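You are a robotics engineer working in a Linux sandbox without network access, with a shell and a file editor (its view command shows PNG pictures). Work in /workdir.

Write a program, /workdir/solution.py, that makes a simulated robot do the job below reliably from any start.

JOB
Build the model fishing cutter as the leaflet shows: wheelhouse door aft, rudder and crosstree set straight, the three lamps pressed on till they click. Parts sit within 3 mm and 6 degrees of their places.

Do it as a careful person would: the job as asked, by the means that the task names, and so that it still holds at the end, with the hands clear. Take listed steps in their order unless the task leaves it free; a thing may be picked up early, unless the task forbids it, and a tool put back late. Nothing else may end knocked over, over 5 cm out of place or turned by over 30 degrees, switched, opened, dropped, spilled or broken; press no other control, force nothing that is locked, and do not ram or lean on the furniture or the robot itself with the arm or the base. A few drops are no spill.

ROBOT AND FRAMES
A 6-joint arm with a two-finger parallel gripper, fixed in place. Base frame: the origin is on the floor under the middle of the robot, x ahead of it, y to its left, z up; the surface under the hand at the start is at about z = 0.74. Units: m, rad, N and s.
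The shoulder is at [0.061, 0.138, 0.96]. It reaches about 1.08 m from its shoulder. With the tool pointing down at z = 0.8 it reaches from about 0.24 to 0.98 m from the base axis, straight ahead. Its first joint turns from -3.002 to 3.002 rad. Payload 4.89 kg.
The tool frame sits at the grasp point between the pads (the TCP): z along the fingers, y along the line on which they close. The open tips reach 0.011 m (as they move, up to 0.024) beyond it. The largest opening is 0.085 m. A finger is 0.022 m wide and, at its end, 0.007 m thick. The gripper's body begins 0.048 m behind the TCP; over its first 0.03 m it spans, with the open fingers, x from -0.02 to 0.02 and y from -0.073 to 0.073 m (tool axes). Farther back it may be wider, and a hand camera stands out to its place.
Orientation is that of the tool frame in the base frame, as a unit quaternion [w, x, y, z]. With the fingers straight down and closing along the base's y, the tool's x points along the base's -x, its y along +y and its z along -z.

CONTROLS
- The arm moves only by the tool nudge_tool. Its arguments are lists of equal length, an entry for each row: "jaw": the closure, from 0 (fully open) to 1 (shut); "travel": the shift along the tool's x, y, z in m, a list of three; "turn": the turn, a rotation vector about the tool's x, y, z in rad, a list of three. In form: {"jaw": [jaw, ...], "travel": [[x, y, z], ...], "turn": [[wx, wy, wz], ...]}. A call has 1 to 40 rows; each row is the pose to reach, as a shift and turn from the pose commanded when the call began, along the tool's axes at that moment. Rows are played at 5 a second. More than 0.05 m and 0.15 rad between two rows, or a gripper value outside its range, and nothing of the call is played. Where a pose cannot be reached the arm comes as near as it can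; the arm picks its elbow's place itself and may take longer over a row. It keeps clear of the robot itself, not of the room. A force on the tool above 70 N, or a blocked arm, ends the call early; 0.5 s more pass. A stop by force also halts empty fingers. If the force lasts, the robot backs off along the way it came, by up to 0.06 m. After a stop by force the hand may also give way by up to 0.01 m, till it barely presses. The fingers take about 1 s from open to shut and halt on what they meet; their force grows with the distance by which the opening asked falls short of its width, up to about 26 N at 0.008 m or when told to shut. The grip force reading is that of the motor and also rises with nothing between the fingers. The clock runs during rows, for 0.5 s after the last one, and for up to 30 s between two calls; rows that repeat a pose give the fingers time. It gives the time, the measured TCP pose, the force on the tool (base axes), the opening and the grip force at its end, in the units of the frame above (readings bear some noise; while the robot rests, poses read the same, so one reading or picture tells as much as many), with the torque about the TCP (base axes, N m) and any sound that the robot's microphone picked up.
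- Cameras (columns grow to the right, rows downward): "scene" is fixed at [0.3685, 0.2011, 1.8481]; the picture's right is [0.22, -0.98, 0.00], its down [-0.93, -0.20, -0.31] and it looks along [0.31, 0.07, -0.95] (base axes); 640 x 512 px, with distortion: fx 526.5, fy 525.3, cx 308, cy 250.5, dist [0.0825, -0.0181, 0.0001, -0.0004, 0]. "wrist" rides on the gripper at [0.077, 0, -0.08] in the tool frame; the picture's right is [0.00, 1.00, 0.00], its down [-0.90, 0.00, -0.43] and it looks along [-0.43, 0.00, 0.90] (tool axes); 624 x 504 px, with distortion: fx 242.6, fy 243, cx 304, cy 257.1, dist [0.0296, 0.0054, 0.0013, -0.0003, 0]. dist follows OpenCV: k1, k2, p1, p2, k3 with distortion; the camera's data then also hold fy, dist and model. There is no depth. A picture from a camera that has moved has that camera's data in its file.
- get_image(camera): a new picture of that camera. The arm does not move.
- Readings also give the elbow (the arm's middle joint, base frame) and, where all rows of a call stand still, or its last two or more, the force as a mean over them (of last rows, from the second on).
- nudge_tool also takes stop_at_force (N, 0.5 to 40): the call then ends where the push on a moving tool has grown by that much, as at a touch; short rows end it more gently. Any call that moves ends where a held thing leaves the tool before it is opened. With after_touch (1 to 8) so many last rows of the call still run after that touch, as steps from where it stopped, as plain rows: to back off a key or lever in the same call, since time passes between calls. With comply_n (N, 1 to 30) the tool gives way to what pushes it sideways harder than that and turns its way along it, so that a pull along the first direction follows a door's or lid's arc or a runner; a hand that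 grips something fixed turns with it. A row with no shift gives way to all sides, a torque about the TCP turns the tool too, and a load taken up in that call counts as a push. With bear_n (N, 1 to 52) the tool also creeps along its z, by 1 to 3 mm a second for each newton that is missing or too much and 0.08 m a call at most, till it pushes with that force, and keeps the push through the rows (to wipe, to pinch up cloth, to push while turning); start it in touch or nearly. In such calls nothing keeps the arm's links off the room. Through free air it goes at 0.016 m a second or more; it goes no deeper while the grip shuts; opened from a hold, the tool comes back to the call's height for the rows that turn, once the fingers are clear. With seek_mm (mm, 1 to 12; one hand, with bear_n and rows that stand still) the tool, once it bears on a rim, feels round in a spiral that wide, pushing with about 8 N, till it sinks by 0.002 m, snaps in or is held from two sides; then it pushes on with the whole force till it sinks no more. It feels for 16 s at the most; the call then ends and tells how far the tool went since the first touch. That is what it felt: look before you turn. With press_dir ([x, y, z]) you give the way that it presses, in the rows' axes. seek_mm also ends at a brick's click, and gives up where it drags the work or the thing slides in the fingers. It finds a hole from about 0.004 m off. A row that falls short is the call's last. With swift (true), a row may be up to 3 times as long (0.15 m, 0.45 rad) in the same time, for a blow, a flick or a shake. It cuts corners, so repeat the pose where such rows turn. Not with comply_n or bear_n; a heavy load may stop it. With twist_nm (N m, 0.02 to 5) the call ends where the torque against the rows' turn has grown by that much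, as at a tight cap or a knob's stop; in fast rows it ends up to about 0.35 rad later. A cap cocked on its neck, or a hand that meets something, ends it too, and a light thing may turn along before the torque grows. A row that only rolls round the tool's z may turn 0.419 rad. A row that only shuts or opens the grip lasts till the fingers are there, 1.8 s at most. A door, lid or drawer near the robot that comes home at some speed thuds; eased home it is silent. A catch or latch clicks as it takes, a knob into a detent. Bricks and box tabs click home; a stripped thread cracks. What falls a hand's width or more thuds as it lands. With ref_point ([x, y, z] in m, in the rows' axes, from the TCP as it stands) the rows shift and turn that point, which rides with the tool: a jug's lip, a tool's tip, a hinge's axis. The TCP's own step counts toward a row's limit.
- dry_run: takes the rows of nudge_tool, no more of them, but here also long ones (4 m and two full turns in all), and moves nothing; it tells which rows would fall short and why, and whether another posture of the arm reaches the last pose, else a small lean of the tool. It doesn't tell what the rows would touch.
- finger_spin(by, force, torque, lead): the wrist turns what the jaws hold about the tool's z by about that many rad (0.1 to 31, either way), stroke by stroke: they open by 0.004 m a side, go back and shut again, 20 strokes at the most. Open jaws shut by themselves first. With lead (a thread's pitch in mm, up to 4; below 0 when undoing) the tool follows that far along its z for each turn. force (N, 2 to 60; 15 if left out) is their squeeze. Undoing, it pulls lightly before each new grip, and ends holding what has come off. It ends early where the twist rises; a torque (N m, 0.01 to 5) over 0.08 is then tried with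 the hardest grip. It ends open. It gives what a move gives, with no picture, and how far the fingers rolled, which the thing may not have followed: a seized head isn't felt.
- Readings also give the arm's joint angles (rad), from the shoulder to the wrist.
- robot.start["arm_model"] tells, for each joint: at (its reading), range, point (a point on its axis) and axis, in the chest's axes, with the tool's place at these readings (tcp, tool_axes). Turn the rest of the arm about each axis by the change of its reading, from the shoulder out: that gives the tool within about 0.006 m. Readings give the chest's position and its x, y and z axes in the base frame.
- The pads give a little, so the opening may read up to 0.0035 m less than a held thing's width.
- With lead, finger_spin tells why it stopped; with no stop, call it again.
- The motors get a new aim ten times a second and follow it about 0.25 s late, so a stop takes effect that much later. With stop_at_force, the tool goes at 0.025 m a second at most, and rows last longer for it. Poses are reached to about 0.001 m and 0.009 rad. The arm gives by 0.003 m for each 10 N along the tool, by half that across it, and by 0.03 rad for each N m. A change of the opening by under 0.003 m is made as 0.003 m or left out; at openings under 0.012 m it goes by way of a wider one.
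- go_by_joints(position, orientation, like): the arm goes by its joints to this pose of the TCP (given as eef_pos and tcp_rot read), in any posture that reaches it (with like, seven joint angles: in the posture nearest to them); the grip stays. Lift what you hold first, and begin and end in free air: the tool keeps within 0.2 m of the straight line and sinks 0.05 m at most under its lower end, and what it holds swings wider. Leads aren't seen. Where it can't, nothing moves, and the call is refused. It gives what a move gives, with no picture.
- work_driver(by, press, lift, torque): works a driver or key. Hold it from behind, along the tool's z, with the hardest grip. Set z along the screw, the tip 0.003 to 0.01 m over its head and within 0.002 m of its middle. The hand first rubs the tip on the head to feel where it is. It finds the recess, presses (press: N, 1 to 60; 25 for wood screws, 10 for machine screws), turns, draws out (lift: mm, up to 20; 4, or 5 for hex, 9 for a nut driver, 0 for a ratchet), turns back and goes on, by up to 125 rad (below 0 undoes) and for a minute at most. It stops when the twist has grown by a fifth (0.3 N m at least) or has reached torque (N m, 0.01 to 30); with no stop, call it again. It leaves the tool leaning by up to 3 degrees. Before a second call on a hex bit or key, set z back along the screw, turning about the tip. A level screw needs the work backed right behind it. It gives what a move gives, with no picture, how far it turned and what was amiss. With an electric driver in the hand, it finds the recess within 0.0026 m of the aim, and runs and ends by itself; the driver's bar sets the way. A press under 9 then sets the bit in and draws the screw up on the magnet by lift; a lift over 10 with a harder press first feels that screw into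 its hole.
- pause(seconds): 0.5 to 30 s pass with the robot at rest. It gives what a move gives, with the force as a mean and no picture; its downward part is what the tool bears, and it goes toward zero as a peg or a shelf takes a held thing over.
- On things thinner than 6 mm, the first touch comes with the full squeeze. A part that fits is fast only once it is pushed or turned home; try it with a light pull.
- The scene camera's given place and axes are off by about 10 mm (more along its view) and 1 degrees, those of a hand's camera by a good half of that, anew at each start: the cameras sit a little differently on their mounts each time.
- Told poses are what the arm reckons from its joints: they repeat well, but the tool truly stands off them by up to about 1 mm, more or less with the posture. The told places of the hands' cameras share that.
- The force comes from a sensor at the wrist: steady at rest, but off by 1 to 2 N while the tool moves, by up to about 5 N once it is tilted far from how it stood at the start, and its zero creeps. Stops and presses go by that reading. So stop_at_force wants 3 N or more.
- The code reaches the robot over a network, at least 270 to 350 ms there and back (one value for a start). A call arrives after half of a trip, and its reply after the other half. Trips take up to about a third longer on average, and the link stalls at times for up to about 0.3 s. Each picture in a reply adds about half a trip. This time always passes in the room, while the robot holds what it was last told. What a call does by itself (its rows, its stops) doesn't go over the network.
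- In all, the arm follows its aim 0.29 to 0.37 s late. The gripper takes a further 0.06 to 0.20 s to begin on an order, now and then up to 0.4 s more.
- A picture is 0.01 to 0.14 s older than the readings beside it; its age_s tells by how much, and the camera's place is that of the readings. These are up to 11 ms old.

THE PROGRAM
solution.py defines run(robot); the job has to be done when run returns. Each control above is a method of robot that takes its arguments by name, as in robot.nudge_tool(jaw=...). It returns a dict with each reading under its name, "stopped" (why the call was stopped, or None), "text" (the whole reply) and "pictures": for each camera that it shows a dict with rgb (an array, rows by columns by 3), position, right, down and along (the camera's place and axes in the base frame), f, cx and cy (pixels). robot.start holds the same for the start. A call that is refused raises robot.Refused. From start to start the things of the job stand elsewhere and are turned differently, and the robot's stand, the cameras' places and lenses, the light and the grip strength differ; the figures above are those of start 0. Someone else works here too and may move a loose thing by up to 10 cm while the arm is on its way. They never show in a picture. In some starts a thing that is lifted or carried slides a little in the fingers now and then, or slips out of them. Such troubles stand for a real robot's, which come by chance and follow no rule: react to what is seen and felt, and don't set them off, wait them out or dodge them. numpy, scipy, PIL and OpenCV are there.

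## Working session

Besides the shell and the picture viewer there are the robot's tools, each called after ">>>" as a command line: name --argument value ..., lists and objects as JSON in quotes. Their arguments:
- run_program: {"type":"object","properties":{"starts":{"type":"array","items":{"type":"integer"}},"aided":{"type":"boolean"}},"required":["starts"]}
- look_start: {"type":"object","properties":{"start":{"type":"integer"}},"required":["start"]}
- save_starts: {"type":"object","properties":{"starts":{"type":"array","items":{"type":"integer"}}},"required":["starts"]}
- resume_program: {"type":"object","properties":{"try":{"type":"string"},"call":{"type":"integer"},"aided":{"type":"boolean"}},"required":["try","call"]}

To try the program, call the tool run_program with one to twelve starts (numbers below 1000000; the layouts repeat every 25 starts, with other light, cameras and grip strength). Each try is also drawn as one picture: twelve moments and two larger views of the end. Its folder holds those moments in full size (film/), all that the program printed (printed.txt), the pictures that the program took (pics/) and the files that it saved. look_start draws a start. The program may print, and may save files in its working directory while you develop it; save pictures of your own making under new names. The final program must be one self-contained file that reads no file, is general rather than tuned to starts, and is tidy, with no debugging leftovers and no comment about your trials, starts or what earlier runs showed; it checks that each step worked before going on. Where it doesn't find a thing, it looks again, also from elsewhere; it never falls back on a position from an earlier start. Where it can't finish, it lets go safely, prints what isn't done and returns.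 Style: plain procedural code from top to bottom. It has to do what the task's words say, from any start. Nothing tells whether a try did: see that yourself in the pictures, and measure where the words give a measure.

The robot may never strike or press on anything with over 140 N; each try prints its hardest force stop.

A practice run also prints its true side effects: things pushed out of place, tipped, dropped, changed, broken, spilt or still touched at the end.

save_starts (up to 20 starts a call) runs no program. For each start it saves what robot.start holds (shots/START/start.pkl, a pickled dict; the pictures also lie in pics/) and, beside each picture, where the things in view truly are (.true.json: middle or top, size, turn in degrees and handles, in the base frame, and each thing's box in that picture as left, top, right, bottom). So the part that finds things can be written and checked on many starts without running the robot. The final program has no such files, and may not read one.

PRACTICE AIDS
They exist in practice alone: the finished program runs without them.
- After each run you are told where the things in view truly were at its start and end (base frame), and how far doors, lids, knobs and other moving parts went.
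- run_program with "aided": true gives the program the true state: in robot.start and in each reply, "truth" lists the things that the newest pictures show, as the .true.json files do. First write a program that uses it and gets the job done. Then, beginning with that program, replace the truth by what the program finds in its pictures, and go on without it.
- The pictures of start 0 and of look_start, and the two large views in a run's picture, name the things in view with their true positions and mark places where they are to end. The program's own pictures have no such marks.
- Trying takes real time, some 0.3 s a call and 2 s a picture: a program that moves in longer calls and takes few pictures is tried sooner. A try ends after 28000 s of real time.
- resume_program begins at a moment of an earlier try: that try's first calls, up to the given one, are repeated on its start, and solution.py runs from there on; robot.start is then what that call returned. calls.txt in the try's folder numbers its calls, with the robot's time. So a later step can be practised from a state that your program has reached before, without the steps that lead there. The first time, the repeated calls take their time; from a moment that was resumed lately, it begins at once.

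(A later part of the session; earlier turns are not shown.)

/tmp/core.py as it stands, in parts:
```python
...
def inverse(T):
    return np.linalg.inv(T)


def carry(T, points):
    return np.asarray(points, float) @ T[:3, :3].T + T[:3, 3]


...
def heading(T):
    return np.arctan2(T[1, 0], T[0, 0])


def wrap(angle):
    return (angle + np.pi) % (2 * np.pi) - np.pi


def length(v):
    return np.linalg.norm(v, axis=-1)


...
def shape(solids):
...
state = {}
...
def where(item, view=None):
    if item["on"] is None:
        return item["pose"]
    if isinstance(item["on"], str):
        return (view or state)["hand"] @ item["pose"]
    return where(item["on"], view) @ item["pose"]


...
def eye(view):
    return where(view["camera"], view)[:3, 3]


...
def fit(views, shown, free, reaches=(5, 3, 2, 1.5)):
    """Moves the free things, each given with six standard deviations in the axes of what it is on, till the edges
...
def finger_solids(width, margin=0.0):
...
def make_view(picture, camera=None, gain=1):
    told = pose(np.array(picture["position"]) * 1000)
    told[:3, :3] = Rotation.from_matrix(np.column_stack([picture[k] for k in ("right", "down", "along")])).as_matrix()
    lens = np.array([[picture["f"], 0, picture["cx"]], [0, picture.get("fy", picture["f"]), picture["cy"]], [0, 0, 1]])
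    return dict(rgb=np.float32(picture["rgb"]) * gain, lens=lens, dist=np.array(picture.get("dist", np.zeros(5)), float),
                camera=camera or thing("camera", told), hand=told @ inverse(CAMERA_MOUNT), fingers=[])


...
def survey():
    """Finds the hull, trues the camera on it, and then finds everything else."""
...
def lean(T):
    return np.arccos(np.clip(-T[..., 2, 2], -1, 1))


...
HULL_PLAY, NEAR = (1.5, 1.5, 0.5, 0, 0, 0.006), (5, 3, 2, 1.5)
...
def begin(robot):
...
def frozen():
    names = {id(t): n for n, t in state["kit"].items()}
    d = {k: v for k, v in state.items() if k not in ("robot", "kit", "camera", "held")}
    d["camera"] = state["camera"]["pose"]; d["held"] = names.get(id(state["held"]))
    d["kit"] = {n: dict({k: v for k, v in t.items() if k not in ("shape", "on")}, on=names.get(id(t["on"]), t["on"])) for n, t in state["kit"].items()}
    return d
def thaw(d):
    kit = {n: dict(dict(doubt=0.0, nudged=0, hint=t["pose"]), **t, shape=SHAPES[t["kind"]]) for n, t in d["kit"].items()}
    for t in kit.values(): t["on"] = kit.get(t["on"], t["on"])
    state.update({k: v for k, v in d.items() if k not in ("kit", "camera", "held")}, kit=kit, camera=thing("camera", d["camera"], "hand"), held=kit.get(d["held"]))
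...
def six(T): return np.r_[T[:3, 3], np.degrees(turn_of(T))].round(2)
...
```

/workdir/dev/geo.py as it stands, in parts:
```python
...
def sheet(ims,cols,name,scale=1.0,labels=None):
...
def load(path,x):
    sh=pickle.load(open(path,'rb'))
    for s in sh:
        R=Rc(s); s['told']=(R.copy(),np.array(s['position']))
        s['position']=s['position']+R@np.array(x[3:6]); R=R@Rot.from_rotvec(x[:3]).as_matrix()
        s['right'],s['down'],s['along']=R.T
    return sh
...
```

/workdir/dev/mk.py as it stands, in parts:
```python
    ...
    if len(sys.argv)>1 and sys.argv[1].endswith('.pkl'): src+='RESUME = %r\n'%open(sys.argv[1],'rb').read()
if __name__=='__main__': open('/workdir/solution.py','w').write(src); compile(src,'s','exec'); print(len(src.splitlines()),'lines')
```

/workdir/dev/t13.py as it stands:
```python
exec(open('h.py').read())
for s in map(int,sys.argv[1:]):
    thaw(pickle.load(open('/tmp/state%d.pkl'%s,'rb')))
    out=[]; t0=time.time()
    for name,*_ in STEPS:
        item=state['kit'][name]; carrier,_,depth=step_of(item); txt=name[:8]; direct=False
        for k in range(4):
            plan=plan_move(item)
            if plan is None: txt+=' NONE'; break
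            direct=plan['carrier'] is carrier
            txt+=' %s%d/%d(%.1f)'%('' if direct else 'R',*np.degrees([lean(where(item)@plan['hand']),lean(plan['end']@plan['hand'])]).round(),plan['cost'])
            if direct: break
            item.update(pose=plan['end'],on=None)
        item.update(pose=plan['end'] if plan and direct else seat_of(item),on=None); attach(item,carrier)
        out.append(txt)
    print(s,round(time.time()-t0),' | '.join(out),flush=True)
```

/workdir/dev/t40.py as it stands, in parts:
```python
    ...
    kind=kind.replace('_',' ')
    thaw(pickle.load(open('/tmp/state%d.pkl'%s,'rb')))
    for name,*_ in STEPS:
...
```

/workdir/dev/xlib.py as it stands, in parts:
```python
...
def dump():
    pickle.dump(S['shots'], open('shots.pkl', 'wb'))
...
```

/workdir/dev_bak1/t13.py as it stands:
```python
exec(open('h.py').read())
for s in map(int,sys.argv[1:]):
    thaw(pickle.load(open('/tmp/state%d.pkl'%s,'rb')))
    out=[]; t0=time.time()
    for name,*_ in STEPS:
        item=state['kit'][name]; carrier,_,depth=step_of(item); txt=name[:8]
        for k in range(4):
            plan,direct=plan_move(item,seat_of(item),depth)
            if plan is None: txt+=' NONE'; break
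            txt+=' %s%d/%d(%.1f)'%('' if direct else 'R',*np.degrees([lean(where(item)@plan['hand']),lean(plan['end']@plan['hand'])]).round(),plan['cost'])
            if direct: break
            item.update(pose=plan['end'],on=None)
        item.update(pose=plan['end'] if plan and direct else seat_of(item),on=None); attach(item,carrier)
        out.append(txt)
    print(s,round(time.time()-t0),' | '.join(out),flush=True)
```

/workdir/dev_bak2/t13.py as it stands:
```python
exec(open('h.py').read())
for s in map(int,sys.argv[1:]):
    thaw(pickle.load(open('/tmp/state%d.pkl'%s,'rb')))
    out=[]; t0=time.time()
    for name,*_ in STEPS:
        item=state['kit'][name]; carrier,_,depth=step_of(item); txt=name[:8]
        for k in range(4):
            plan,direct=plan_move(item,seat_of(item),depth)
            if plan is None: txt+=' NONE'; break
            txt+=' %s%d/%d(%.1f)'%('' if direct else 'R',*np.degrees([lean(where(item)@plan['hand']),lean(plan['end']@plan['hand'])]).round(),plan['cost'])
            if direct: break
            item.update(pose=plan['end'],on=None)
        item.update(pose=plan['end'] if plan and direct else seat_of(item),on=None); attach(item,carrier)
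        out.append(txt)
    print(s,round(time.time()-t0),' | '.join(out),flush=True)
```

```bash
cd /workdir/runs; for s in 12 13 14 16; do echo == $s; awk '{printf "%s:%d%s ", $1, $2, ($4=="get_image"?"P":"")}' 025_start$s/calls.txt; echo; done
```

```text
== 12
1:6 2:6P 3:10 4:10P 5:13 6:14P 7:21 8:21P 9:24 10:25P 11:28 12:28P 13:32 14:32P 15:43 16:43P 17:48 18:49P 19:57 20:57P 21:64 22:65P 23:103 24:108 25:108P 26:112 27:115 28:117 29:123 30:126 31:128 32:131 33:133 34:135 35:136P 36:141 37:141P 38:145 39:148 40:150 41:154 42:157 43:157P 44:159 45:169 46:171 47:173 48:174P 49:181 50:181P 51:185 52:188 53:191 54:193 55:199 56:201 57:204 58:204P 59:207 60:213 61:216 62:218 63:219P 64:225 65:226P 66:230 67:232 68:235 69:241 70:244 71:245P 72:247 73:255 74:257 75:260 76:260P 77:266 78:266P 79:270 80:272 81:275 82:279 83:282 84:282P 85:285 86:289 87:307 88:311 89:313 90:314P 91:320 92:320P 93:324 94:326 95:329 96:333 97:336 98:336P 99:339 100:345 101:347 102:349 103:350P 104:369 105:370P 106:374 107:376 108:379 109:387 110:390 111:392 112:394 113:397 114:399 115:400P 116:425 117:431 118:431P 119:435 120:438 121:440 122:448 123:450 124:452 125:455 126:457 127:460 128:460P 129:465 130:466P 131:470 132:472 133:474 134:478 135:481 136:481P 137:484 138:488 139:491 140:494 141:496 142:499 143:499P 144:503 145:503P 146:508 147:510 148:513 149:515 150:515P 151:528 152:529P 153:534 154:536 155:541 156:541P 157:547 158:547P 159:555 160:555P 161:563 162:564P 163:602 164:610 165:611P 166:615 167:617 168:619 169:626 170:629 171:630 172:633 173:635 174:638 175:638P 176:643 177:644P 178:648 179:651 180:653 181:659 182:661 183:662P 184:664 185:669 186:672 187:675 188:677 189:680 190:680P 191:687 192:687P 193:692 194:694 195:696 196:701 197:703 198:704P 199:706 200:711 201:713 202:715 203:716P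 204:726 205:727P 206:731 207:733 208:736 209:743 210:745 211:746P 212:749 213:753 214:755 215:758 216:758P 217:793 218:794P 219:797 220:800 221:802 222:811 223:813 224:815 225:818 226:820 227:823 228:823P 229:857 230:858P 231:862 232:864 233:867 234:874 235:877 236:878 237:881 238:883 239:886 240:886P 241:918 242:919P 243:923 244:925 245:928 246:935 247:938 248:939 249:942 250:944 251:947 252:947P 253:985 254:990 255:990P 256:995 257:997 258:999 259:1007 260:1010 261:1011 262:1014 263:1016 264:1019 265:1019P 266:1051 267:1052P 268:1056 269:1058 270:1060 271:1064 272:1067 273:1068 274:1071 275:1073 276:1076 277:1076P 278:1109 279:1109P 280:1113 281:1116 282:1118 283:1127 284:1132 285:1134 286:1136 287:1139 288:1141 289:1144 290:1144P 291:1183 292:1187 293:1188P 294:1192 295:1194 296:1196 297:1199 298:1202 299:1203 300:1206 301:1209 302:1211 303:1211P 304:1243 305:1244P 306:1248 307:1250 308:1253 309:1260 310:1263 311:1264 312:1267 313:1270 314:1272 315:1273P 316:1300 317:1301P 318:1305 319:1307 320:1310 321:1318 322:1321 323:1323 324:1325 325:1328 326:1330 327:1333 328:1333P 329:1372 330:1376 331:1377P 332:1381 333:1383 334:1386 335:1390 336:1393 337:1395 338:1397 339:1400 340:1402 341:1403P 342:1434 343:1435P 344:1439 345:1441 346:1444 347:1449 348:1451 349:1453 350:1457 351:1459 352:1461 353:1462P 354:1494 355:1494P 356:1498 357:1500 358:1503 359:1510 360:1513 361:1515 362:1518 363:1520 364:1523 365:1523P 366:1562 367:1566 368:1567P 369:1571 370:1573 371:1575 372:1584 373:1586 374:1589 375:1591 376:1594 377:1596 378:1599 379:1599P 380:1637 381:1641 382:1642P 383:1646 384:1648 385:1651 386:1659 387:1662 388:1664 389:1666 390:1669 391:1671 392:1674 393:1674P 394:1677 
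== 13
1:3 2:3P 3:6 4:6P 5:10 6:10P 7:16 8:17P 9:20 10:20P 11:24 12:24P 13:28 14:28P 15:40 16:40P 17:46 18:46P 19:54 20:54P 21:63 22:63P 23:102 24:103P 25:107 26:109 27:111 28:115 29:118 30:118P 31:120 32:129 33:131 34:134 35:134P 36:171 37:172P 38:176 39:178 40:181 41:184 42:192 43:195 44:198 45:199 46:202 47:204 48:207 49:207P 50:246 51:251 52:251P 53:255 54:257 55:259 56:267 57:269 58:272 59:272P 60:274 61:276 62:283 63:285 64:287 65:287P 66:326 67:330 68:331P 69:335 70:337 71:340 72:342 73:349 74:352 75:353 76:356 77:358 78:361 79:361P 80:399 81:404 82:405P 83:408 84:411 85:413 86:420 87:423 88:425 89:426P 90:428 91:430 92:437 93:439 94:441 95:442P 96:480 97:485 98:485P 99:489 100:491 101:494 102:497 103:504 104:506 105:508 106:510 107:513 108:515 109:515P 110:554 111:559 112:559P 113:563 114:565 115:567 116:575 117:577 118:580 119:580P 120:582 121:585 122:590 123:593 124:595 125:595P 126:634 127:638 128:639P 129:643 130:645 131:648 132:650 133:657 134:660 135:661 136:664 137:666 138:668 139:669P 140:707 141:712 142:712P 143:716 144:718 145:720 146:728 147:730 148:733 149:733P 150:735 151:738 152:745 153:747 154:749 155:749P 156:788 157:792 158:793P 159:797 160:799 161:802 162:810 163:812 164:814 165:816 166:819 167:821 168:821P 169:860 170:865 171:865P 172:869 173:871 174:874 175:881 176:884 177:887 178:887P 179:889 180:892 181:898 182:900 183:902 184:903P 185:941 186:946 187:946P 188:950 189:952 190:955 191:958 192:965 193:967 194:969 195:971 196:973 197:975 198:976P 199:1014 200:1019 201:1019P 202:1023 203:1026 204:1028 205:1036 206:1038 207:1040 208:1041P 209:1043 210:1045 211:1051 212:1053 213:1056 214:1056P 215:1095 216:1099 217:1100P 218:1104 219:1106 220:1109 221:1112 222:1119 223:1121 224:1123 225:1126 226:1128 227:1130 228:1130P 229:1169 230:1174 231:1174P 232:1178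 233:1180 234:1182 235:1190 236:1192 237:1195 238:1195P 239:1197 240:1200 241:1219 242:1221 243:1224 244:1224P 245:1227 
== 14
1:4 2:5P 3:8 4:8P 5:11 6:11P 7:18 8:18P 9:21 10:22P 11:25 12:25P 13:28 14:28P 15:40 16:40P 17:45 18:45P 19:53 20:53P 21:61 22:61P 23:95 24:96P 25:100 26:102 27:104 28:111 29:116 30:118 31:118P 32:121 33:130 34:131 35:133 36:136 37:136P 38:147 39:152 40:152P 41:156 42:159 43:162 44:164 45:166 46:169 47:171 48:172P 49:174 50:180 51:182 52:185 53:185P 54:195 55:201 56:202P 57:206 58:208 59:210 60:214 61:217 62:217P 63:220 64:228 65:230 66:232 67:232P 68:241 69:241P 70:245 71:248 72:250 73:257 74:259 75:260P 76:262 77:268 78:270 79:272 80:272P 81:278 82:278P 83:282 84:284 85:286 86:292 87:294 88:295P 89:297 90:303 91:305 92:307 93:308P 94:323 95:326 96:326P 97:330 98:332 99:334 100:342 101:344 102:346 103:349 104:351 105:354 106:354P 107:370 108:370P 109:374 110:377 111:379 112:387 113:390 114:392 115:394 116:397 117:399 118:401 119:402P 120:406 121:407P 122:411 123:413 124:415 125:419 126:422 127:422P 128:424 129:429 130:432 131:435 132:437 133:439 134:440P 135:444 136:453 137:453P 138:458 139:459P 140:466 141:467P 142:474 143:475P 144:496 145:505 146:513 147:517 148:518P 149:523 150:523P 151:531 152:531P 153:539 154:539P 155:561 156:569 157:578 158:582 159:582P 160:587 161:588P 162:595 163:596P 164:603 165:604P 166:625 167:634 168:642 169:646 170:647P 171:652 172:653P 173:660 174:661P 175:668 176:669P 177:689 178:698 179:706 180:711 181:711P 182:716 183:716P 184:724 185:725P 186:732 187:733P 188:754 189:763 190:771 191:775 192:776P 193:781 194:781P 195:789 196:789P 197:797 198:797P 199:817 200:826 201:834 202:839 203:839P 204:844 205:844P 206:852 207:853P 208:860 209:861P 210:882 211:891 212:899 213:903 214:904P 215:909 216:909P 217:917 218:918P 219:925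 220:925P 221:948 222:957 223:965 224:970 225:970P 226:975 227:975P 228:983 229:984P 230:991 231:992P 232:1014 233:1023 234:1031 235:1036 236:1036P 237:1041 238:1042P 239:1049 240:1049P 241:1057 242:1057P 243:1078 244:1087 245:1095 246:1100 247:1100P 248:1105 249:1105P 250:1113 251:1114P 252:1121 253:1122P 254:1144 255:1152 256:1161 257:1165 258:1165P 259:1171 260:1171P 261:1179 262:1179P 263:1187 264:1187P 265:1210 266:1219 267:1227 268:1231 269:1231P 270:1237 271:1237P 272:1245 273:1245P 274:1253 275:1253P 276:1276 277:1278 
== 16
1:4 2:5P 3:8 4:8P 5:11 6:11P 7:18 8:18P 9:21 10:22P 11:25 12:25P 13:28 14:28P 15:39 16:40P 17:45 18:45P 19:53 20:53P 21:62 22:62P 23:100 24:108 25:109P 26:113 27:115 28:117 29:121 30:123 31:124P 32:126 33:135 34:137 35:139 36:139P 37:149 38:154 39:154P 40:158 41:160 42:163 43:165 44:167 45:170 46:172 47:173P 48:174 49:178 50:195 51:197 52:199 53:199P 54:205 55:205P 56:209 57:212 58:214 59:221 60:223 61:224P 62:226 63:231 64:252 65:254 66:257 67:257P 68:264 69:264P 70:268 71:270 72:272 73:278 74:281 75:281P 76:283 77:289 78:291 79:294 80:294P 81:299 82:299P 83:303 84:305 85:307 86:312 87:314 88:315P 89:317 90:323 91:325 92:327 93:327P 94:350 95:356 96:356P 97:360 98:362 99:365 100:374 101:378 102:380 103:382 104:385 105:387 106:389 107:389P 108:394 109:394P 110:398 111:400 112:402 113:407 114:409 115:410P 116:412 117:414 118:432 119:435 120:437 121:439 122:439P 123:461 124:462P 125:465 126:468 127:470 128:475 129:477 130:479 131:482 132:483 133:486 134:486P 135:506 136:512 137:512P 138:516 139:518 140:521 141:529 142:531 143:533 144:536 145:538 146:540 147:541P 148:545 149:546P 150:549 151:552 152:554 153:558 154:561 155:561P 156:563 157:566 158:584 159:587 160:589 161:592 162:592P 163:597 164:598P 165:602 166:604 167:606 168:611 169:614 170:614P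 171:617 172:620 173:626 174:628 175:631 176:631P 177:638 178:640 179:640P 180:644 181:646 182:649 183:652 184:654 185:654P 186:657 187:660 188:662 189:665 190:665P 191:674 192:674P 193:678 194:680 195:682 196:688 197:690 198:691P 199:693 200:695 201:702 202:704 203:706 204:707P 205:710 206:711P 207:714 208:717 209:719 210:722 211:724 212:725P 213:728 214:731 215:733 216:736 217:736P 218:745 219:745P 220:749 221:751 222:753 223:760 224:762 225:762P 226:765 227:768 228:786 229:788 230:791 231:791P 232:797 233:797P 234:802 235:802P 236:810 237:810P 238:819 239:819P 240:828 241:836 242:841 243:841P 244:846 245:846P 246:854 247:855P 248:863 249:863P 250:874 251:875P 252:878 253:880 254:883 255:886 256:889 257:889P 258:891 259:897 260:899 261:901 262:901P 263:907 264:910 265:910P 266:914 267:916 268:919 269:925 270:927 271:928P 272:930 273:936 274:938 275:940 276:940P 277:951 278:953 279:953P 280:956 281:956P 282:961 283:964 284:967 285:970 286:972 287:973P 288:975 289:981 290:982 291:986 292:989 293:991 294:993 295:993P 296:997 297:997P 298:1003 299:1003P 300:1007 301:1009 302:1011 303:1016 304:1018 305:1019P 306:1021 307:1027 308:1029 309:1032 310:1032P 311:1064 312:1070 313:1072 314:1072P 315:1077 316:1078P 317:1085 318:1085P 319:1095 320:1096 321:1096P 322:1134 323:1140 324:1140P 325:1144 326:1146 327:1149 328:1154 329:1156 330:1165 331:1167 332:1167P 333:1172 334:1172P 335:1180 336:1180P 337:1190 338:1190P 339:1226 340:1227P 341:1229 342:1261 343:1266 344:1271 345:1271P 346:1276 347:1277P 348:1285 349:1285P 350:1295 351:1296 352:1296P 353:1328 354:1337 355:1345 356:1349 357:1349P 358:1354 359:1355P 360:1363 361:1363P 362:1373 363:1374 364:1374P 365:1406 366:1415 367:1423 368:1427 369:1427P 370:1433 371:1433P 372:1441 373:1442P 374:1451 375:1452 376:1452P 377:1487 378:1489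 379:1490 380:1491P 381:1494 382:1496 383:1497 384:1507 385:1515 386:1515P 387:1521 388:1521P 389:1529 390:1529P 391:1539 392:1540 393:1540P 394:1572 395:1581 396:1589 397:1593 398:1594P 399:1599 400:1599P 401:1607 402:1607P 403:1617 404:1618 405:1618P 406:1653 407:1657 408:1657P 409:1661 410:1663 411:1665 412:1667 413:1670 414:1679 415:1686 416:1686P 417:1692 418:1692P 419:1700 420:1700P 421:1710 422:1711 423:1711P 424:1747 425:1748P 426:1751 427:1753 428:1755 429:1765 430:1773 431:1773P 432:1778 433:1778P 434:1787 435:1787P 436:1796 437:1797 438:1798P 439:1834 440:1834P 441:1838 442:1840 443:1842 444:1847 445:1852 446:1853P 447:1858 448:1858P 449:1866 450:1867P 451:1876 452:1877 453:1877P 454:1912 455:1915 456:1916P 457:1919 458:1921 459:1923 460:1933 461:1940 462:1941P 463:1946 464:1946P 465:1954 466:1955P 467:1964 468:1965 469:1965P 470:2000 471:2003 472:2004P 473:2007 474:2009 475:2011 476:2021 477:2028 478:2029P 479:2034 480:2034P 481:2042 482:2043P 483:2052 484:2053 485:2054P 486:2088 487:2091 488:2092 489:2092P 490:2096 491:2098 492:2100 493:2102 494:2104 
```

```bash
cd /workdir/dev; cat > rp.py <<'E'
exec(open('h.py').read())
from PIL import Image
def pic(run,n):
    d=json.load(open('/workdir/runs/%s/pics/%03d_wrist.json'%(run,n))); d['rgb']=np.array(Image.open('/workdir/runs/%s/pics/%03d_wrist.png'%(run,n)).convert('RGB')); return d
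def pics_of(run): return sorted(int(os.path.basename(f)[:-10]) for f in glob.glob('/workdir/runs/%s/pics/*_wrist.png'%run))[1:]
def rview(run,n,width=85.2):
    p=pic(run,n); v=make_view(p,state['camera'],state['gain']); v['raw']=p['rgb']; v['n']=n
    v['fingers']=[dict(shape=shape(finger_solids(width,0.8)),pose=np.eye(4),on='hand')]; return v
def replay_survey(run):
    global look, go
    s=int(run.split('start')[1]); ns=iter(pics_of(run))
    class R: start=pickle.load(open('/workdir/shots/%d/start.pkl'%s,'rb'))
    def look():
        v=rview(run,next(ns)); state['hand']=v['hand']; return v
    def go(*a,**k): return True
    begin(R); survey(); pickle.dump(frozen(),open('/tmp/state%d.pkl'%s,'wb'))
if __name__=='__main__' and 'rp.py' in sys.argv[0]:
    for run in sys.argv[1:]: replay_survey(run); print(run,{k:six(where(t))[[0,1,5]] for k,t in state['kit'].items()})
E
(python rp.py 025_start12 025_start13 > /tmp/a.log 2>&1 & python rp.py 025_start14 025_start16 025_start15 > /tmp/b.log 2>&1; wait); cat /tmp/a.log /tmp/b.log | grep -v "stock\|locate"; ls ../runs/025_start12/pics | grep png | tr '\n' ' ' | cut -c1-1200
```

```text
  calibrate 0.4 [ 0. -3.]
  calibrate 0.77 [ 1. -1.]
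 hull [ 752.67 -640.58  739.93    0.      0.    -50.79] camera [ 0.65 -2.39  8.96  0.25 -0.05 -0.26] [1.4595 1.5    1.6   ]
025_start12 {'hull': array([ 752.68, -640.55,  -50.79]), 'leaflet': array([ 525.3 , -893.43,  135.85]), 'rack': array([ 851.3 , -391.44, -135.39]), 'casing': array([ 404.45, -899.86, -155.73]), 'rudder': array([ 732.12, -270.63, -135.36]), 'wheelhouse': array([ 439.74, -562.77,   68.21]), 'funnel': array([ 388.86, -661.82,  -66.66]), 'roof': array([ 299.47, -712.35,  -51.39]), 'green lamp': array([ 730.84, -469.68,   97.49]), 'red lamp': array([ 486.6 , -382.  ,   81.18]), 'hatch': array([ 539.37, -686.88,  -41.64]), 'box': array([ 363.78, -595.12, -162.35]), 'capstan': array([ 418.33, -447.58,   97.72]), 'upper box': array([ 246.75, -606.35,   10.76]), 'lifebuoy': array([ 632.78, -698.35,  -72.04]), 'mizzen mast': array([ 811.27, -350.86, -135.38]), 'main mast': array([ 851.3 , -391.44, -135.39]), 'flag': array([ 772.08, -311.14, -135.36]), 'crosstree': array([ 216.72, -786.81,   70.44]), 'yellow lamp': array([ 688.02, -358.73,   -5.94])}
  calibrate 0.36 [5. 7.]
  calibrate 0.73 [1. 6.]
 hull [ 604.3  -509.85  740.57    0.      0.    144.06] camera [ 4.81 -1.95 12.4   0.23  0.53  0.2 ] [1.6119 1.6047 1.7231]
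025_start13 {'hull': array([ 604.38, -509.9 ,  144.03]), 'leaflet': array([ 403.2 , -954.45,  133.96]), 'rack': array([ 734.07, -299.59, -139.34]), 'casing': array([ 310.25, -772.94,  160.79]), 'rudder': array([ 623.5 , -170.86, -139.31]), 'wheelhouse': array([ 406.82, -856.54,  -41.66]), 'funnel': array([ 532.8 , -625.59,   92.01]), 'roof': array([ 227.25, -501.09,   76.54]), 'green lamp': array([ 359.62, -553.38,  -58.  ]), 'red lamp': array([ 510.54, -252.59,  -46.77]), 'hatch': array([  70.81, -848.9 ,  120.41]), 'box': array([ 299.27, -649.91,   42.77]), 'capstan': array([ 399.05, -355.16,   31.26]), 'upper box': array([ 218.01, -830.82,  -80.9 ]), 'lifebuoy': array([ 584.16, -693.15, -119.57]), 'mizzen mast': array([ 696.93, -256.35, -139.33]), 'main mast': array([ 734.07, -299.59, -139.34]), 'flag': array([ 660.57, -214.03, -139.31]), 'crosstree': array([ 126.6 , -623.16,  160.77]), 'yellow lamp': array([ 406.38, -592.49,  -76.31])}
  calibrate 0.36 [ 1. -3.]
  calibrate 0.72 [ 3. -3.]
 hull [ 559.6  -655.3   740.78   -0.     -0.   -134.99] camera [-2.6  -3.35  6.07 -0.01  0.08  0.1 ] [1.3171 1.4082 1.5556]
025_start14 {'hull': array([ 559.65, -655.34, -134.99]), 'leaflet': array([ 516.69, -974.5 ,  120.85]), 'rack': array([ 838.86, -458.46, -133.16]), 'casing': array([ 370.41, -922.94,   67.59]), 'rudder': array([ 715.07, -342.38, -133.13]), 'wheelhouse': array([ 346.94, -812.07, -165.22]), 'funnel': array([ 669.85, -437.56,   28.01]), 'roof': array([ 239.67, -867.86,  -96.6 ]), 'green lamp': array([ 830.97, -294.62,   32.58]), 'red lamp': array([ 788.38, -670.41,  119.45]), 'hatch': array([ 485.3 , -441.41, -122.12]), 'box': array([ 394.81, -549.73,  -75.4 ]), 'capstan': array([ 497.77, -566.55,  -32.38]), 'upper box': array([ 361.59, -653.75,  -70.18]), 'lifebuoy':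 array([ 541.58, -808.36,  118.23]), 'mizzen mast': array([ 797.28, -419.47, -133.15]), 'main mast': array([ 838.86, -458.46, -133.16]), 'flag': array([ 756.58, -381.3 , -133.13]), 'crosstree': array([ 272.3 , -658.03, -163.08]), 'yellow lamp': array([ 572.56, -298.28,  -79.87])}
  calibrate 0.76 [-3. -1.]
 hull [ 536.51 -555.07  739.91   -0.     -0.   -137.75] camera [ 1.59  0.45 -3.37 -0.43 -0.66 -0.72] [1.3333 1.3663 1.4359]
025_start16 {'hull': array([ 536.59, -555.11, -137.75]), 'leaflet': array([ 506.69, -954.09,  129.96]), 'rack': array([ 894.38, -404.97, -136.03]), 'casing': array([ 479.7 , -787.91, -141.7 ]), 'rudder': array([ 776.56, -282.83, -136.  ]), 'wheelhouse': array([ 346.15, -843.26,  138.72]), 'funnel': array([ 569.59, -327.78, -136.72]), 'roof': array([ 175.59, -662.95,   21.66]), 'green lamp': array([ 652.27, -233.19,   78.22]), 'red lamp': array([ 641.03, -625.84,  -86.88]), 'hatch': array([ 365.31, -949.27,  140.72]), 'box': array([ 623.91, -684.94, -134.01]), 'capstan': array([ 701.88, -371.37, -108.1 ]), 'upper box': array([ 243.46, -582.55,    1.28]), 'lifebuoy': array([ 768.61, -615.12,   49.25]), 'mizzen mast': array([ 854.8 , -363.95, -136.02]), 'main mast': array([ 894.38, -404.97, -136.03]), 'flag': array([ 816.06, -323.79, -136.01]), 'crosstree': array([ 245.8 , -941.89,  159.99]), 'yellow lamp': array([ 753.51, -509.86,  115.5 ])}
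  calibrate 0.73 [-6. -5.]
 hull [ 521.61 -595.34  740.3     0.      0.     47.22] camera [-2.    3.6  12.74  0.05 -0.2   0.94] [1.3333 1.2897 1.3333]
025_start15 {'hull': array([ 521.65, -595.33,   47.22]), 'leaflet': array([ 319.88, -996.82,  135.57]), 'rack': array([ 780.43, -397.53, -118.38]), 'casing': array([ 206.75, -931.42,  124.31]), 'rudder': array([ 631.12, -316.87, -118.36]), 'wheelhouse': array([ 304.84, -778.95,   85.91]), 'funnel': array([ 289.46, -703.51, -144.26]), 'roof': array([ 340.27, -583.25, -179.94]), 'green lamp': array([ 393.42, -419.92,  -77.12]), 'red lamp': array([ 542.73, -327.  ,  -46.22]), 'hatch': array([ 175.2 , -771.64, -150.71]), 'box': array([ 470.88, -482.63,  158.73]), 'capstan': array([ 520.88, -746.72, -109.2 ]), 'upper box': array([ 252.06, -558.02,  126.34]), 'lifebuoy': array([ 366.  , -862.79,  -33.31]), 'mizzen mast': array([ 730.28, -370.43, -118.37]), 'main mast': array([ 780.43, -397.53, -118.38]), 'flag': array([ 681.19, -343.91, -118.36]), 'crosstree': array([  83.99, -844.17,   29.46]), 'yellow lamp': array([ 583.67, -246.12,  -50.38])}
000_scene.png 000_wrist.png 003_wrist.png 005_wrist.png 008_wrist.png 011_wrist.png 013_wrist.png 016_wrist.png 018_wrist.png 021_wrist.png 024_wrist.png 027_wrist.png 030_wrist.png 034_wrist.png 047_wrist.png 050_wrist.png 057_wrist.png 064_wrist.png 067_wrist.png 077_wrist.png 083_wrist.png 086_wrist.png 093_wrist.png 099_wrist.png 101_wrist.png 108_wrist.png 116_wrist.png 118_wrist.png 125_wrist.png 131_wrist.png 134_wrist.png 145_wrist.png 149_wrist.png 160_wrist.png 162_wrist.png 169_wrist.png 177_wrist.png 179_wrist.png 184_wrist.png 187_wrist.png 191_wrist.png 193_wrist.png 195_wrist.png 198_wrist.png 202_wrist.png 213_wrist.png 215_wrist.png 221_wrist.png 229_wrist.png 231_wrist.png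 237_wrist.png 243_wrist.png 245_wrist.png 252_wrist.png 257_wrist.png 260_wrist.png 270_wrist.png 273_wrist.png 283_wrist.png 286_wrist.png 296_wrist.png 300_wrist.png 310_wrist.png 313_wrist.png 323_wrist.png 326_wrist.png 337_wrist.png 341_wrist.png 351_wrist.png 353_wrist.png 364_wrist.png 366_wrist.png 378_wrist.png 381_wrist.png 392_wrist.png 394_wrist.png 404_wrist.png 407_wrist.png 417_wrist.png 420_wrist.png 432_wrist.png 435_wrist.png 447_wrist.png 
```

```bash
cd /workdir/dev; (timeout 550 python t13.py 12 14 > /tmp/a.log 2>&1 & timeout 550 python t13.py 13 16 > /tmp/b.log 2>&1; wait); cat /tmp/a.log /tmp/b.log
cat > sh.py <<'E'
import sys,glob,os,numpy as np
from PIL import Image
from geo import sheet
run=sys.argv[1]; calls=[int(l.split()[0]) for l in open('/workdir/runs/%s/calls.txt'%run) if 'get_image' in l]
fs=sorted(glob.glob('/workdir/runs/%s/pics/*_wrist.png'%run))[1:]
m=dict(zip(calls,fs)); want=[int(a) for a in sys.argv[4:]]
if len(want)==2 and want[1]<0: want=[c for c in calls if want[0]<=c<=-want[1]]
sheet([np.array(Image.open(m[c]).convert('RGB')) for c in want],int(sys.argv[2]),'a.png',float(sys.argv[3]),want)
E
python sh.py 025_start16 3 0.8 310 314 316 318 321 324 332 334 336
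```

```text
13 232 casing 0/0(0.8) | rudder R48/41(15.5) R63/20(11.5) R42/41(15.4) R63/20(11.5) | wheelhou 15/15(2.9) | funnel 0/0(0.0) | roof 0/0(0.2) | green la R45/45(3.9) 0/0(0.2) | red lamp R0/0(7.4) R45/45(4.1) 0/0(0.4) | hatch 0/0(1.6) | box 8/8(0.5) | capstan 0/0(0.0) | upper bo 0/0(0.7) | lifebuoy 0/0(0.9) | mizzen m 6/8(1.3) | main mas 0/0(0.0) | flag 12/15(1.4) | crosstre 0/0(0.5) | yellow l R45/45(4.0) 0/0(0.2)
16 103 casing 0/0(1.7) | rudder 3/0(1.0) | wheelhou 8/8(0.8) | funnel 0/0(0.1) | roof 0/0(0.7) | green la R45/45(4.0) 0/0(0.1) | red lamp R8/7(13.7) R45/45(4.0) 0/0(0.1) | hatch 23/23(5.7) | box 8/8(1.0) | capstan 0/0(0.1) | upper bo 0/0(0.9) | lifebuoy 8/8(2.2) | mizzen m 6/8(1.1) | main mas 15/15(1.0) | flag 3/0(0.8) | crosstre 15/15(2.4) | yellow l NONE
```

View /workdir/v/a.png

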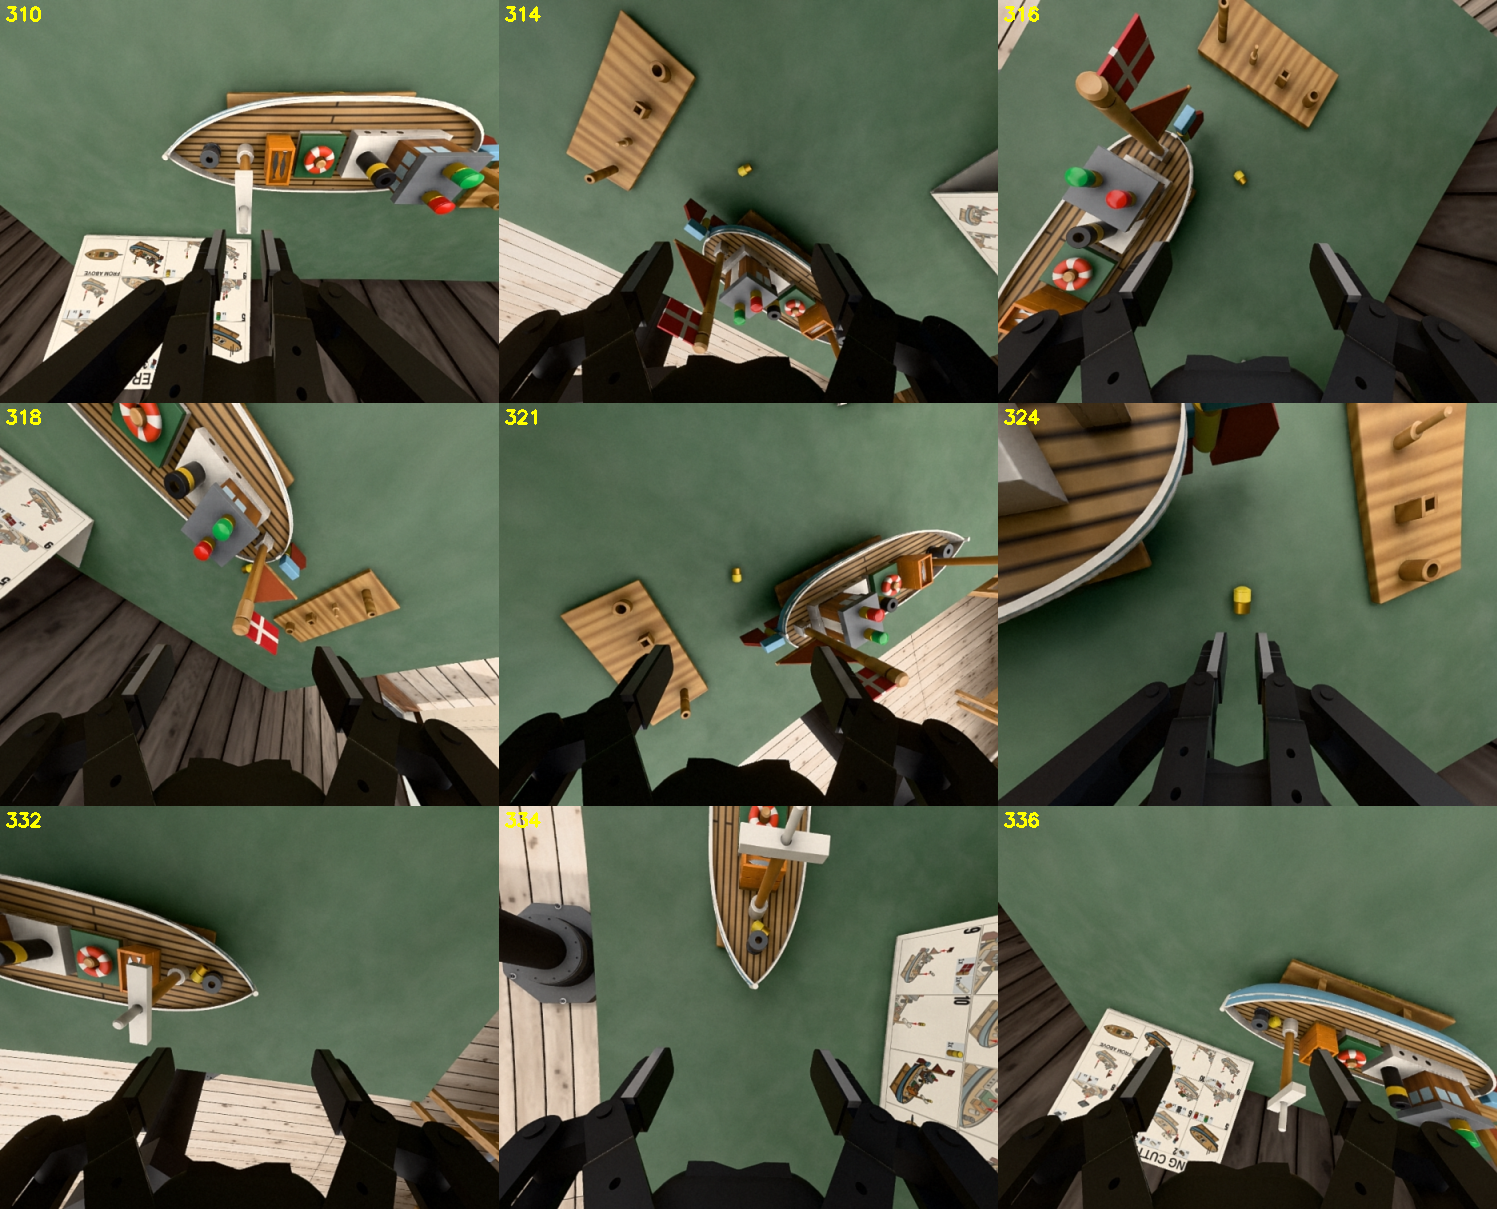

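```bash
cd /workdir/dev; cat > t50.py <<'E'
exec(open('h.py').read())
for s in range(17):
    thaw(pickle.load(open('/tmp/state%d.pkl'%s,'rb')))
    K=state['kit']; H=where(K['hull']); sh=state['shoulder']
    r=lambda p: round(length((p-sh)[:2]))
    d=H[:3,3]-sh; rel=np.degrees(wrap(heading(H)-np.arctan2(d[1],d[0])))
    loose=[(r(carry(where(t),t['shape']['middle'])),n) for n,t in K.items() if n not in ('hull','leaflet','rack')]
    loc=[(n,carry(inverse(H),carry(where(t),t['shape']['middle']))[:2].round()) for n,t in K.items() if n not in ('hull','leaflet','rack')]
    near=sorted(loc,key=lambda a:length(a[1]*(0.5,1)))[:4]
    print(s,'sh',sh.round(),'hull r',r(H[:3,3]),'rel',round(rel),'bow',r(carry(H,(139.5,0,0))),'stern',r(carry(H,(-200,0,0))),'far',sorted(loose)[::-1][:2],'near',[(n,tuple(map(int,p))) for n,p in near])
print([ (j['range']) for j in pickle.load(open('../shots/12/start.pkl','rb'))['arm_model']['joints']] if 'joints' in pickle.load(open('../shots/12/start.pkl','rb'))['arm_model'] else pickle.load(open('../shots/12/start.pkl','rb'))['arm_model'])
E
python t50.py; python sh.py 025_start12 3 0.7 137 143 145 150 152 156 158 160 162
```

```text
0 sh [ 60.   0. 960.] hull r 791 rel 148 bow 677 stern 966 far [(892, 'mizzen mast'), (880, 'main mast')] near [('red lamp', (125, -116)), ('lifebuoy', (205, -103)), ('hatch', (142, 140)), ('box', (61, 160))]
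1 sh [ 60.   0. 960.] hull r 775 rel -84 bow 802 stern 779 far [(1016, 'casing'), (1015, 'crosstree')] near [('funnel', (76, 102)), ('hatch', (273, 18)), ('main mast', (-301, -38)), ('green lamp', (-200, 119))]
2 sh [ 60.   0. 960.] hull r 763 rel 26 bow 891 stern 589 far [(975, 'hatch'), (944, 'capstan')] near [('box', (-262, 26)), ('funnel', (-111, -123)), ('green lamp', (-228, 106)), ('wheelhouse', (-223, -113))]
3 sh [ 60.  -0. 960.] hull r 730 rel -79 bow 769 stern 718 far [(922, 'upper box'), (922, 'box')] near [('funnel', (24, -127)), ('wheelhouse', (105, -135)), ('casing', (291, 0)), ('capstan', (-10, 158))]
4 sh [ 60.   0. 960.] hull r 743 rel 80 bow 779 stern 736 far [(883, 'casing'), (854, 'roof')] near [('upper box', (-119, 127)), ('green lamp', (252, 113)), ('wheelhouse', (-341, -31)), ('box', (-30, 177))]
5 sh [ 60.   0. 960.] hull r 756 rel -73 bow 809 stern 722 far [(965, 'green lamp'), (904, 'hatch')] near [('hatch', (113, 117)), ('lifebuoy', (67, -127)), ('casing', (272, -15)), ('box', (-104, -150))]
6 sh [ 60.   0. 960.] hull r 770 rel -75 bow 818 stern 743 far [(1001, 'upper box'), (995, 'casing')] near [('box', (23, 122)), ('funnel', (134, -120)), ('green lamp', (-84, 137)), ('red lamp', (-33, 143))]
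7 sh [ 60.   0. 960.] hull r 748 rel -79 bow 787 stern 735 far [(954, 'crosstree'), (938, 'casing')] near [('lifebuoy', (39, 134)), ('yellow lamp', (202, -96)), ('wheelhouse', (290, -3)), ('flag', (-336, 0))]
8 sh [ 60.   0. 960.] hull r 751 rel 101 bow 738 stern 813 far [(916, 'box'), (910, 'casing')] near [('funnel', (225, -93)), ('yellow lamp', (-13, 148)), ('box', (-136, -136)), ('casing', (-286, -66))]
9 sh [ 60.   0. 960.] hull r 734 rel -77 bow 776 stern 717 far [(925, 'roof'), (916, 'wheelhouse')] near [('capstan', (30, 108)), ('funnel', (63, -113)), ('crosstree', (235, 4)), ('green lamp', (-214, 99))]
10 sh [ 60.  -0. 960.] hull r 773 rel -74 bow 823 stern 741 far [(1003, 'casing'), (936, 'wheelhouse')] near [('wheelhouse', (120, 131)), ('lifebuoy', (243, -83)), ('funnel', (41, -148)), ('red lamp', (-282, -89))]
11 sh [ 60.   0. 960.] hull r 667 rel -78 bow 708 stern 656 far [(868, 'roof'), (849, 'green lamp')] near [('lifebuoy', (-59, 111)), ('yellow lamp', (-17, -133)), ('capstan', (-145, -154)), ('hatch', (218, -131))]
12 sh [ 60.   0. 960.] hull r 944 rel -8 bow 1082 stern 746 far [(964, 'casing'), (903, 'lifebuoy')] near [('green lamp', (-155, 99)), ('lifebuoy', (-31, -129)), ('yellow lamp', (-247, 128)), ('red lamp', (-373, -32))]
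13 sh [ 60.  -0. 960.] hull r 746 rel -173 bow 608 stern 944 far [(924, 'wheelhouse'), (869, 'lifebuoy')] near [('capstan', (257, -5)), ('funnel', (-10, 136)), ('lifebuoy', (-91, 160)), ('red lamp', (223, -142))]
14 sh [ 60.   0. 960.] hull r 824 rel -82 bow 854 stern 822 far [(979, 'red lamp'), (974, 'casing')] near [('capstan', (-19, -107)), ('lifebuoy', (121, 95)), ('wheelhouse', (261, -40)), ('funnel', (-232, -76))]
15 sh [ 60.   0. 960.] hull r 754 rel 99 bow 743 stern 811 far [(943, 'casing'), (916, 'lifebuoy')] near [('capstan', (-112, -102)), ('box', (48, 114)), ('wheelhouse', (-282, 34)), ('roof', (-114, 141))]
16 sh [ 60.   0. 960.] hull r 732 rel -88 bow 749 stern 753 far [(997, 'hatch'), (960, 'crosstree')] near [('red lamp', (-19, 118)), ('capstan', (-246, -25)), ('yellow lamp', (-195, 101)), ('box', (23, 155))]
{'at': [-1.6715, 0.19548, 0.0, 1.62752, 1.823, 1.57062, -1.67133], 'range': [[-2.96706, 2.96706], [-1.65806, 1.95477], [0.0, 0.0], [0.03491, 2.86234], [-1.15192, 4.76475], [-2.96706, 2.96706], [-3.05433, 3.05433]], 'point': [[0.06, 0.0, 0.0], [0.1973, -0.0139, 0.0], [0.1973, -0.0139, 0.0], [0.0587, -0.0828, 0.4169], [0.0205, -0.4605, 0.3191], [0.1469, -0.4733, 0.3191], [0.1369, -0.5728, 0.2191]], 'axis': [[0.0, 0.0, 1.0], [0.9949, -0.1005, 0.0], [0.0, 0.0, 0.0], [0.9949, -0.1005, 0.0], [-0.9949, 0.1005, 0.0], [0.1005, 0.9949, 0.0], [0.0002, 0.0, -1.0]], 'slides': [False, False, False, False, False, False, False], 'tcp': [0.1369, -0.5728, 0.077], 'tool_axes': [[-1.0, 0.0001, -0.0002], [0.0001, 1.0, 0.0], [0.0002, 0.0, -1.0]]}Traceback (most recent call last):
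  File "/workdir/dev/sh.py", line 8, in <module>
    sheet([np.array(Image.open(m[c]).convert('RGB')) for c in want],int(sys.argv[2]),'a.png',float(sys.argv[3]),want)
                               ~^^^
KeyError: 137
```

View /workdir/v/a.png

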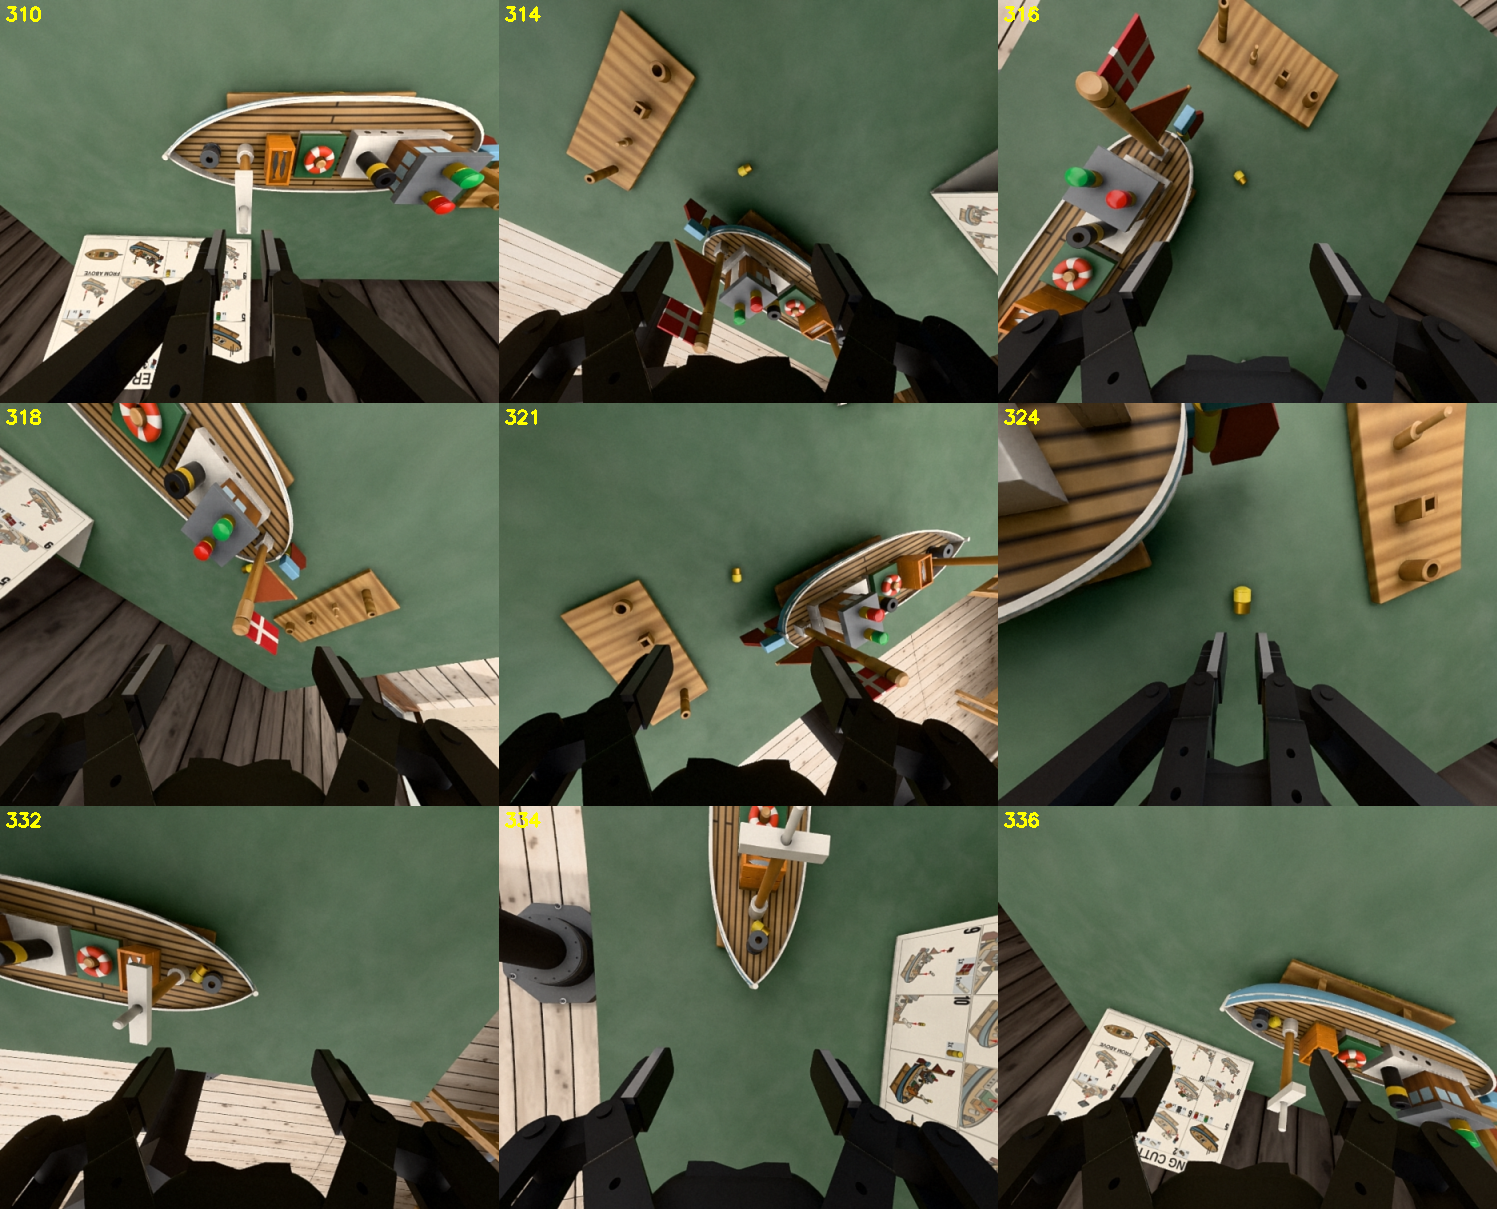

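```bash
cd /workdir/dev; python sh.py 025_start12 4 0.6 128 130 136 143 145 150 152 156 158 160 162 165; cat > t51.py <<'E'
exec(open('rp.py').read())
run='025_start12'
thaw(pickle.load(open('/tmp/state12.pkl','rb')))
calls=[int(l.split()[0]) for l in open('/workdir/runs/%s/calls.txt'%run) if 'get_image' in l]
m=dict(zip(calls,pics_of(run))); H=state['kit']['hull']; H0=H['pose']
for c in calls:
    if 100<c<220:
        v=rview(run,m[c],20); H['pose']=H0; a=fit([v],[H],[(H,HULL_PLAY)],(7,)+NEAR)[0]
        print(c,round(a,2),six(inverse(H0)@H['pose'])[[0,1,5]],'hand in hull',carry(inverse(H0),v['hand'][:3,3]).round(),'lean',np.degrees(lean(v['hand'])).round())
E
python t51.py
```

```text
103 0.61 [-0.16 -0.02 -0.01] hand in hull [-101.   -0.  213.] lean 0.0
105 0.76 [ 0.2  -0.11  0.02] hand in hull [-158.  103.   75.] lean 0.0
115 0.0 [0. 0. 0.] hand in hull [-174. -344.   75.] lean 0.0
118 0.0 [0. 0. 0.] hand in hull [-205. -377.   62.] lean 45.0
128 0.0 [0. 0. 0.] hand in hull [-209. -313.   64.] lean 45.0
130 0.0 [0. 0. 0.] hand in hull [-189. -365.   82.] lean 0.0
136 0.62 [-0.08 -0.   -0.02] hand in hull [-102.  -16.  204.] lean 0.0
143 0.65 [-0.29 -0.19 -0.02] hand in hull [-102.  -16.  234.] lean 1.0
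145 0.56 [-0.11 -0.08  0.  ] hand in hull [-100.  -15.  229.] lean 3.0
150 0.18 [-1.57 -1.45 -0.89] hand in hull [-102.  -16.  204.] lean 1.0
152 0.13 [-1.62  0.01  0.54] hand in hull [-83.  -7. 251.] lean 1.0
156 0.16 [-0.14  0.56 -0.22] hand in hull [-82.  -7. 250.] lean 0.0
158 0.17 [ 0.14  0.18 -0.11] hand in hull [-81. -81. 236.] lean 24.0
160 0.16 [ 0.21 -0.43  0.39] hand in hull [-93. -20. 227.] lean 24.0
162 0.17 [-0.52  0.7   0.28] hand in hull [-96.  59. 235.] lean 24.0
165 0.05 [-0.06  0.03 -0.  ] hand in hull [-393.   15.   61.] lean 45.0
175 0.0 [0. 0. 0.] hand in hull [-282.   33.   62.] lean 45.0
177 0.0 [0. 0. 0.] hand in hull [-335.   28.   83.] lean 0.0
183 0.16 [0.32 0.47 0.24] hand in hull [-129.  -36.  204.] lean 0.0
190 0.17 [ 0.23 -0.82  0.04] hand in hull [-131.  -35.  234.] lean 0.0
192 0.08 [ 0.59  0.   -0.  ] hand in hull [-106. -196.   92.] lean 8.0
198 0.11 [-0.41  0.11  0.11] hand in hull [-25. -36. 147.] lean 7.0
203 0.13 [-0.07 -0.1   0.27] hand in hull [-31. -38. 179.] lean 7.0
205 0.0 [0. 0. 0.] hand in hull [-274. -257.   84.] lean 15.0
211 0.08 [-0.58 -0.46 -0.13] hand in hull [ 23. -29. 133.] lean 15.0
216 0.12 [-1.88 -0.24  0.28] hand in hull [  9. -32. 166.] lean 16.0
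218 0.0 [0. 0. 0.] hand in hull [-410. -131.   64.] lean 45.0
```

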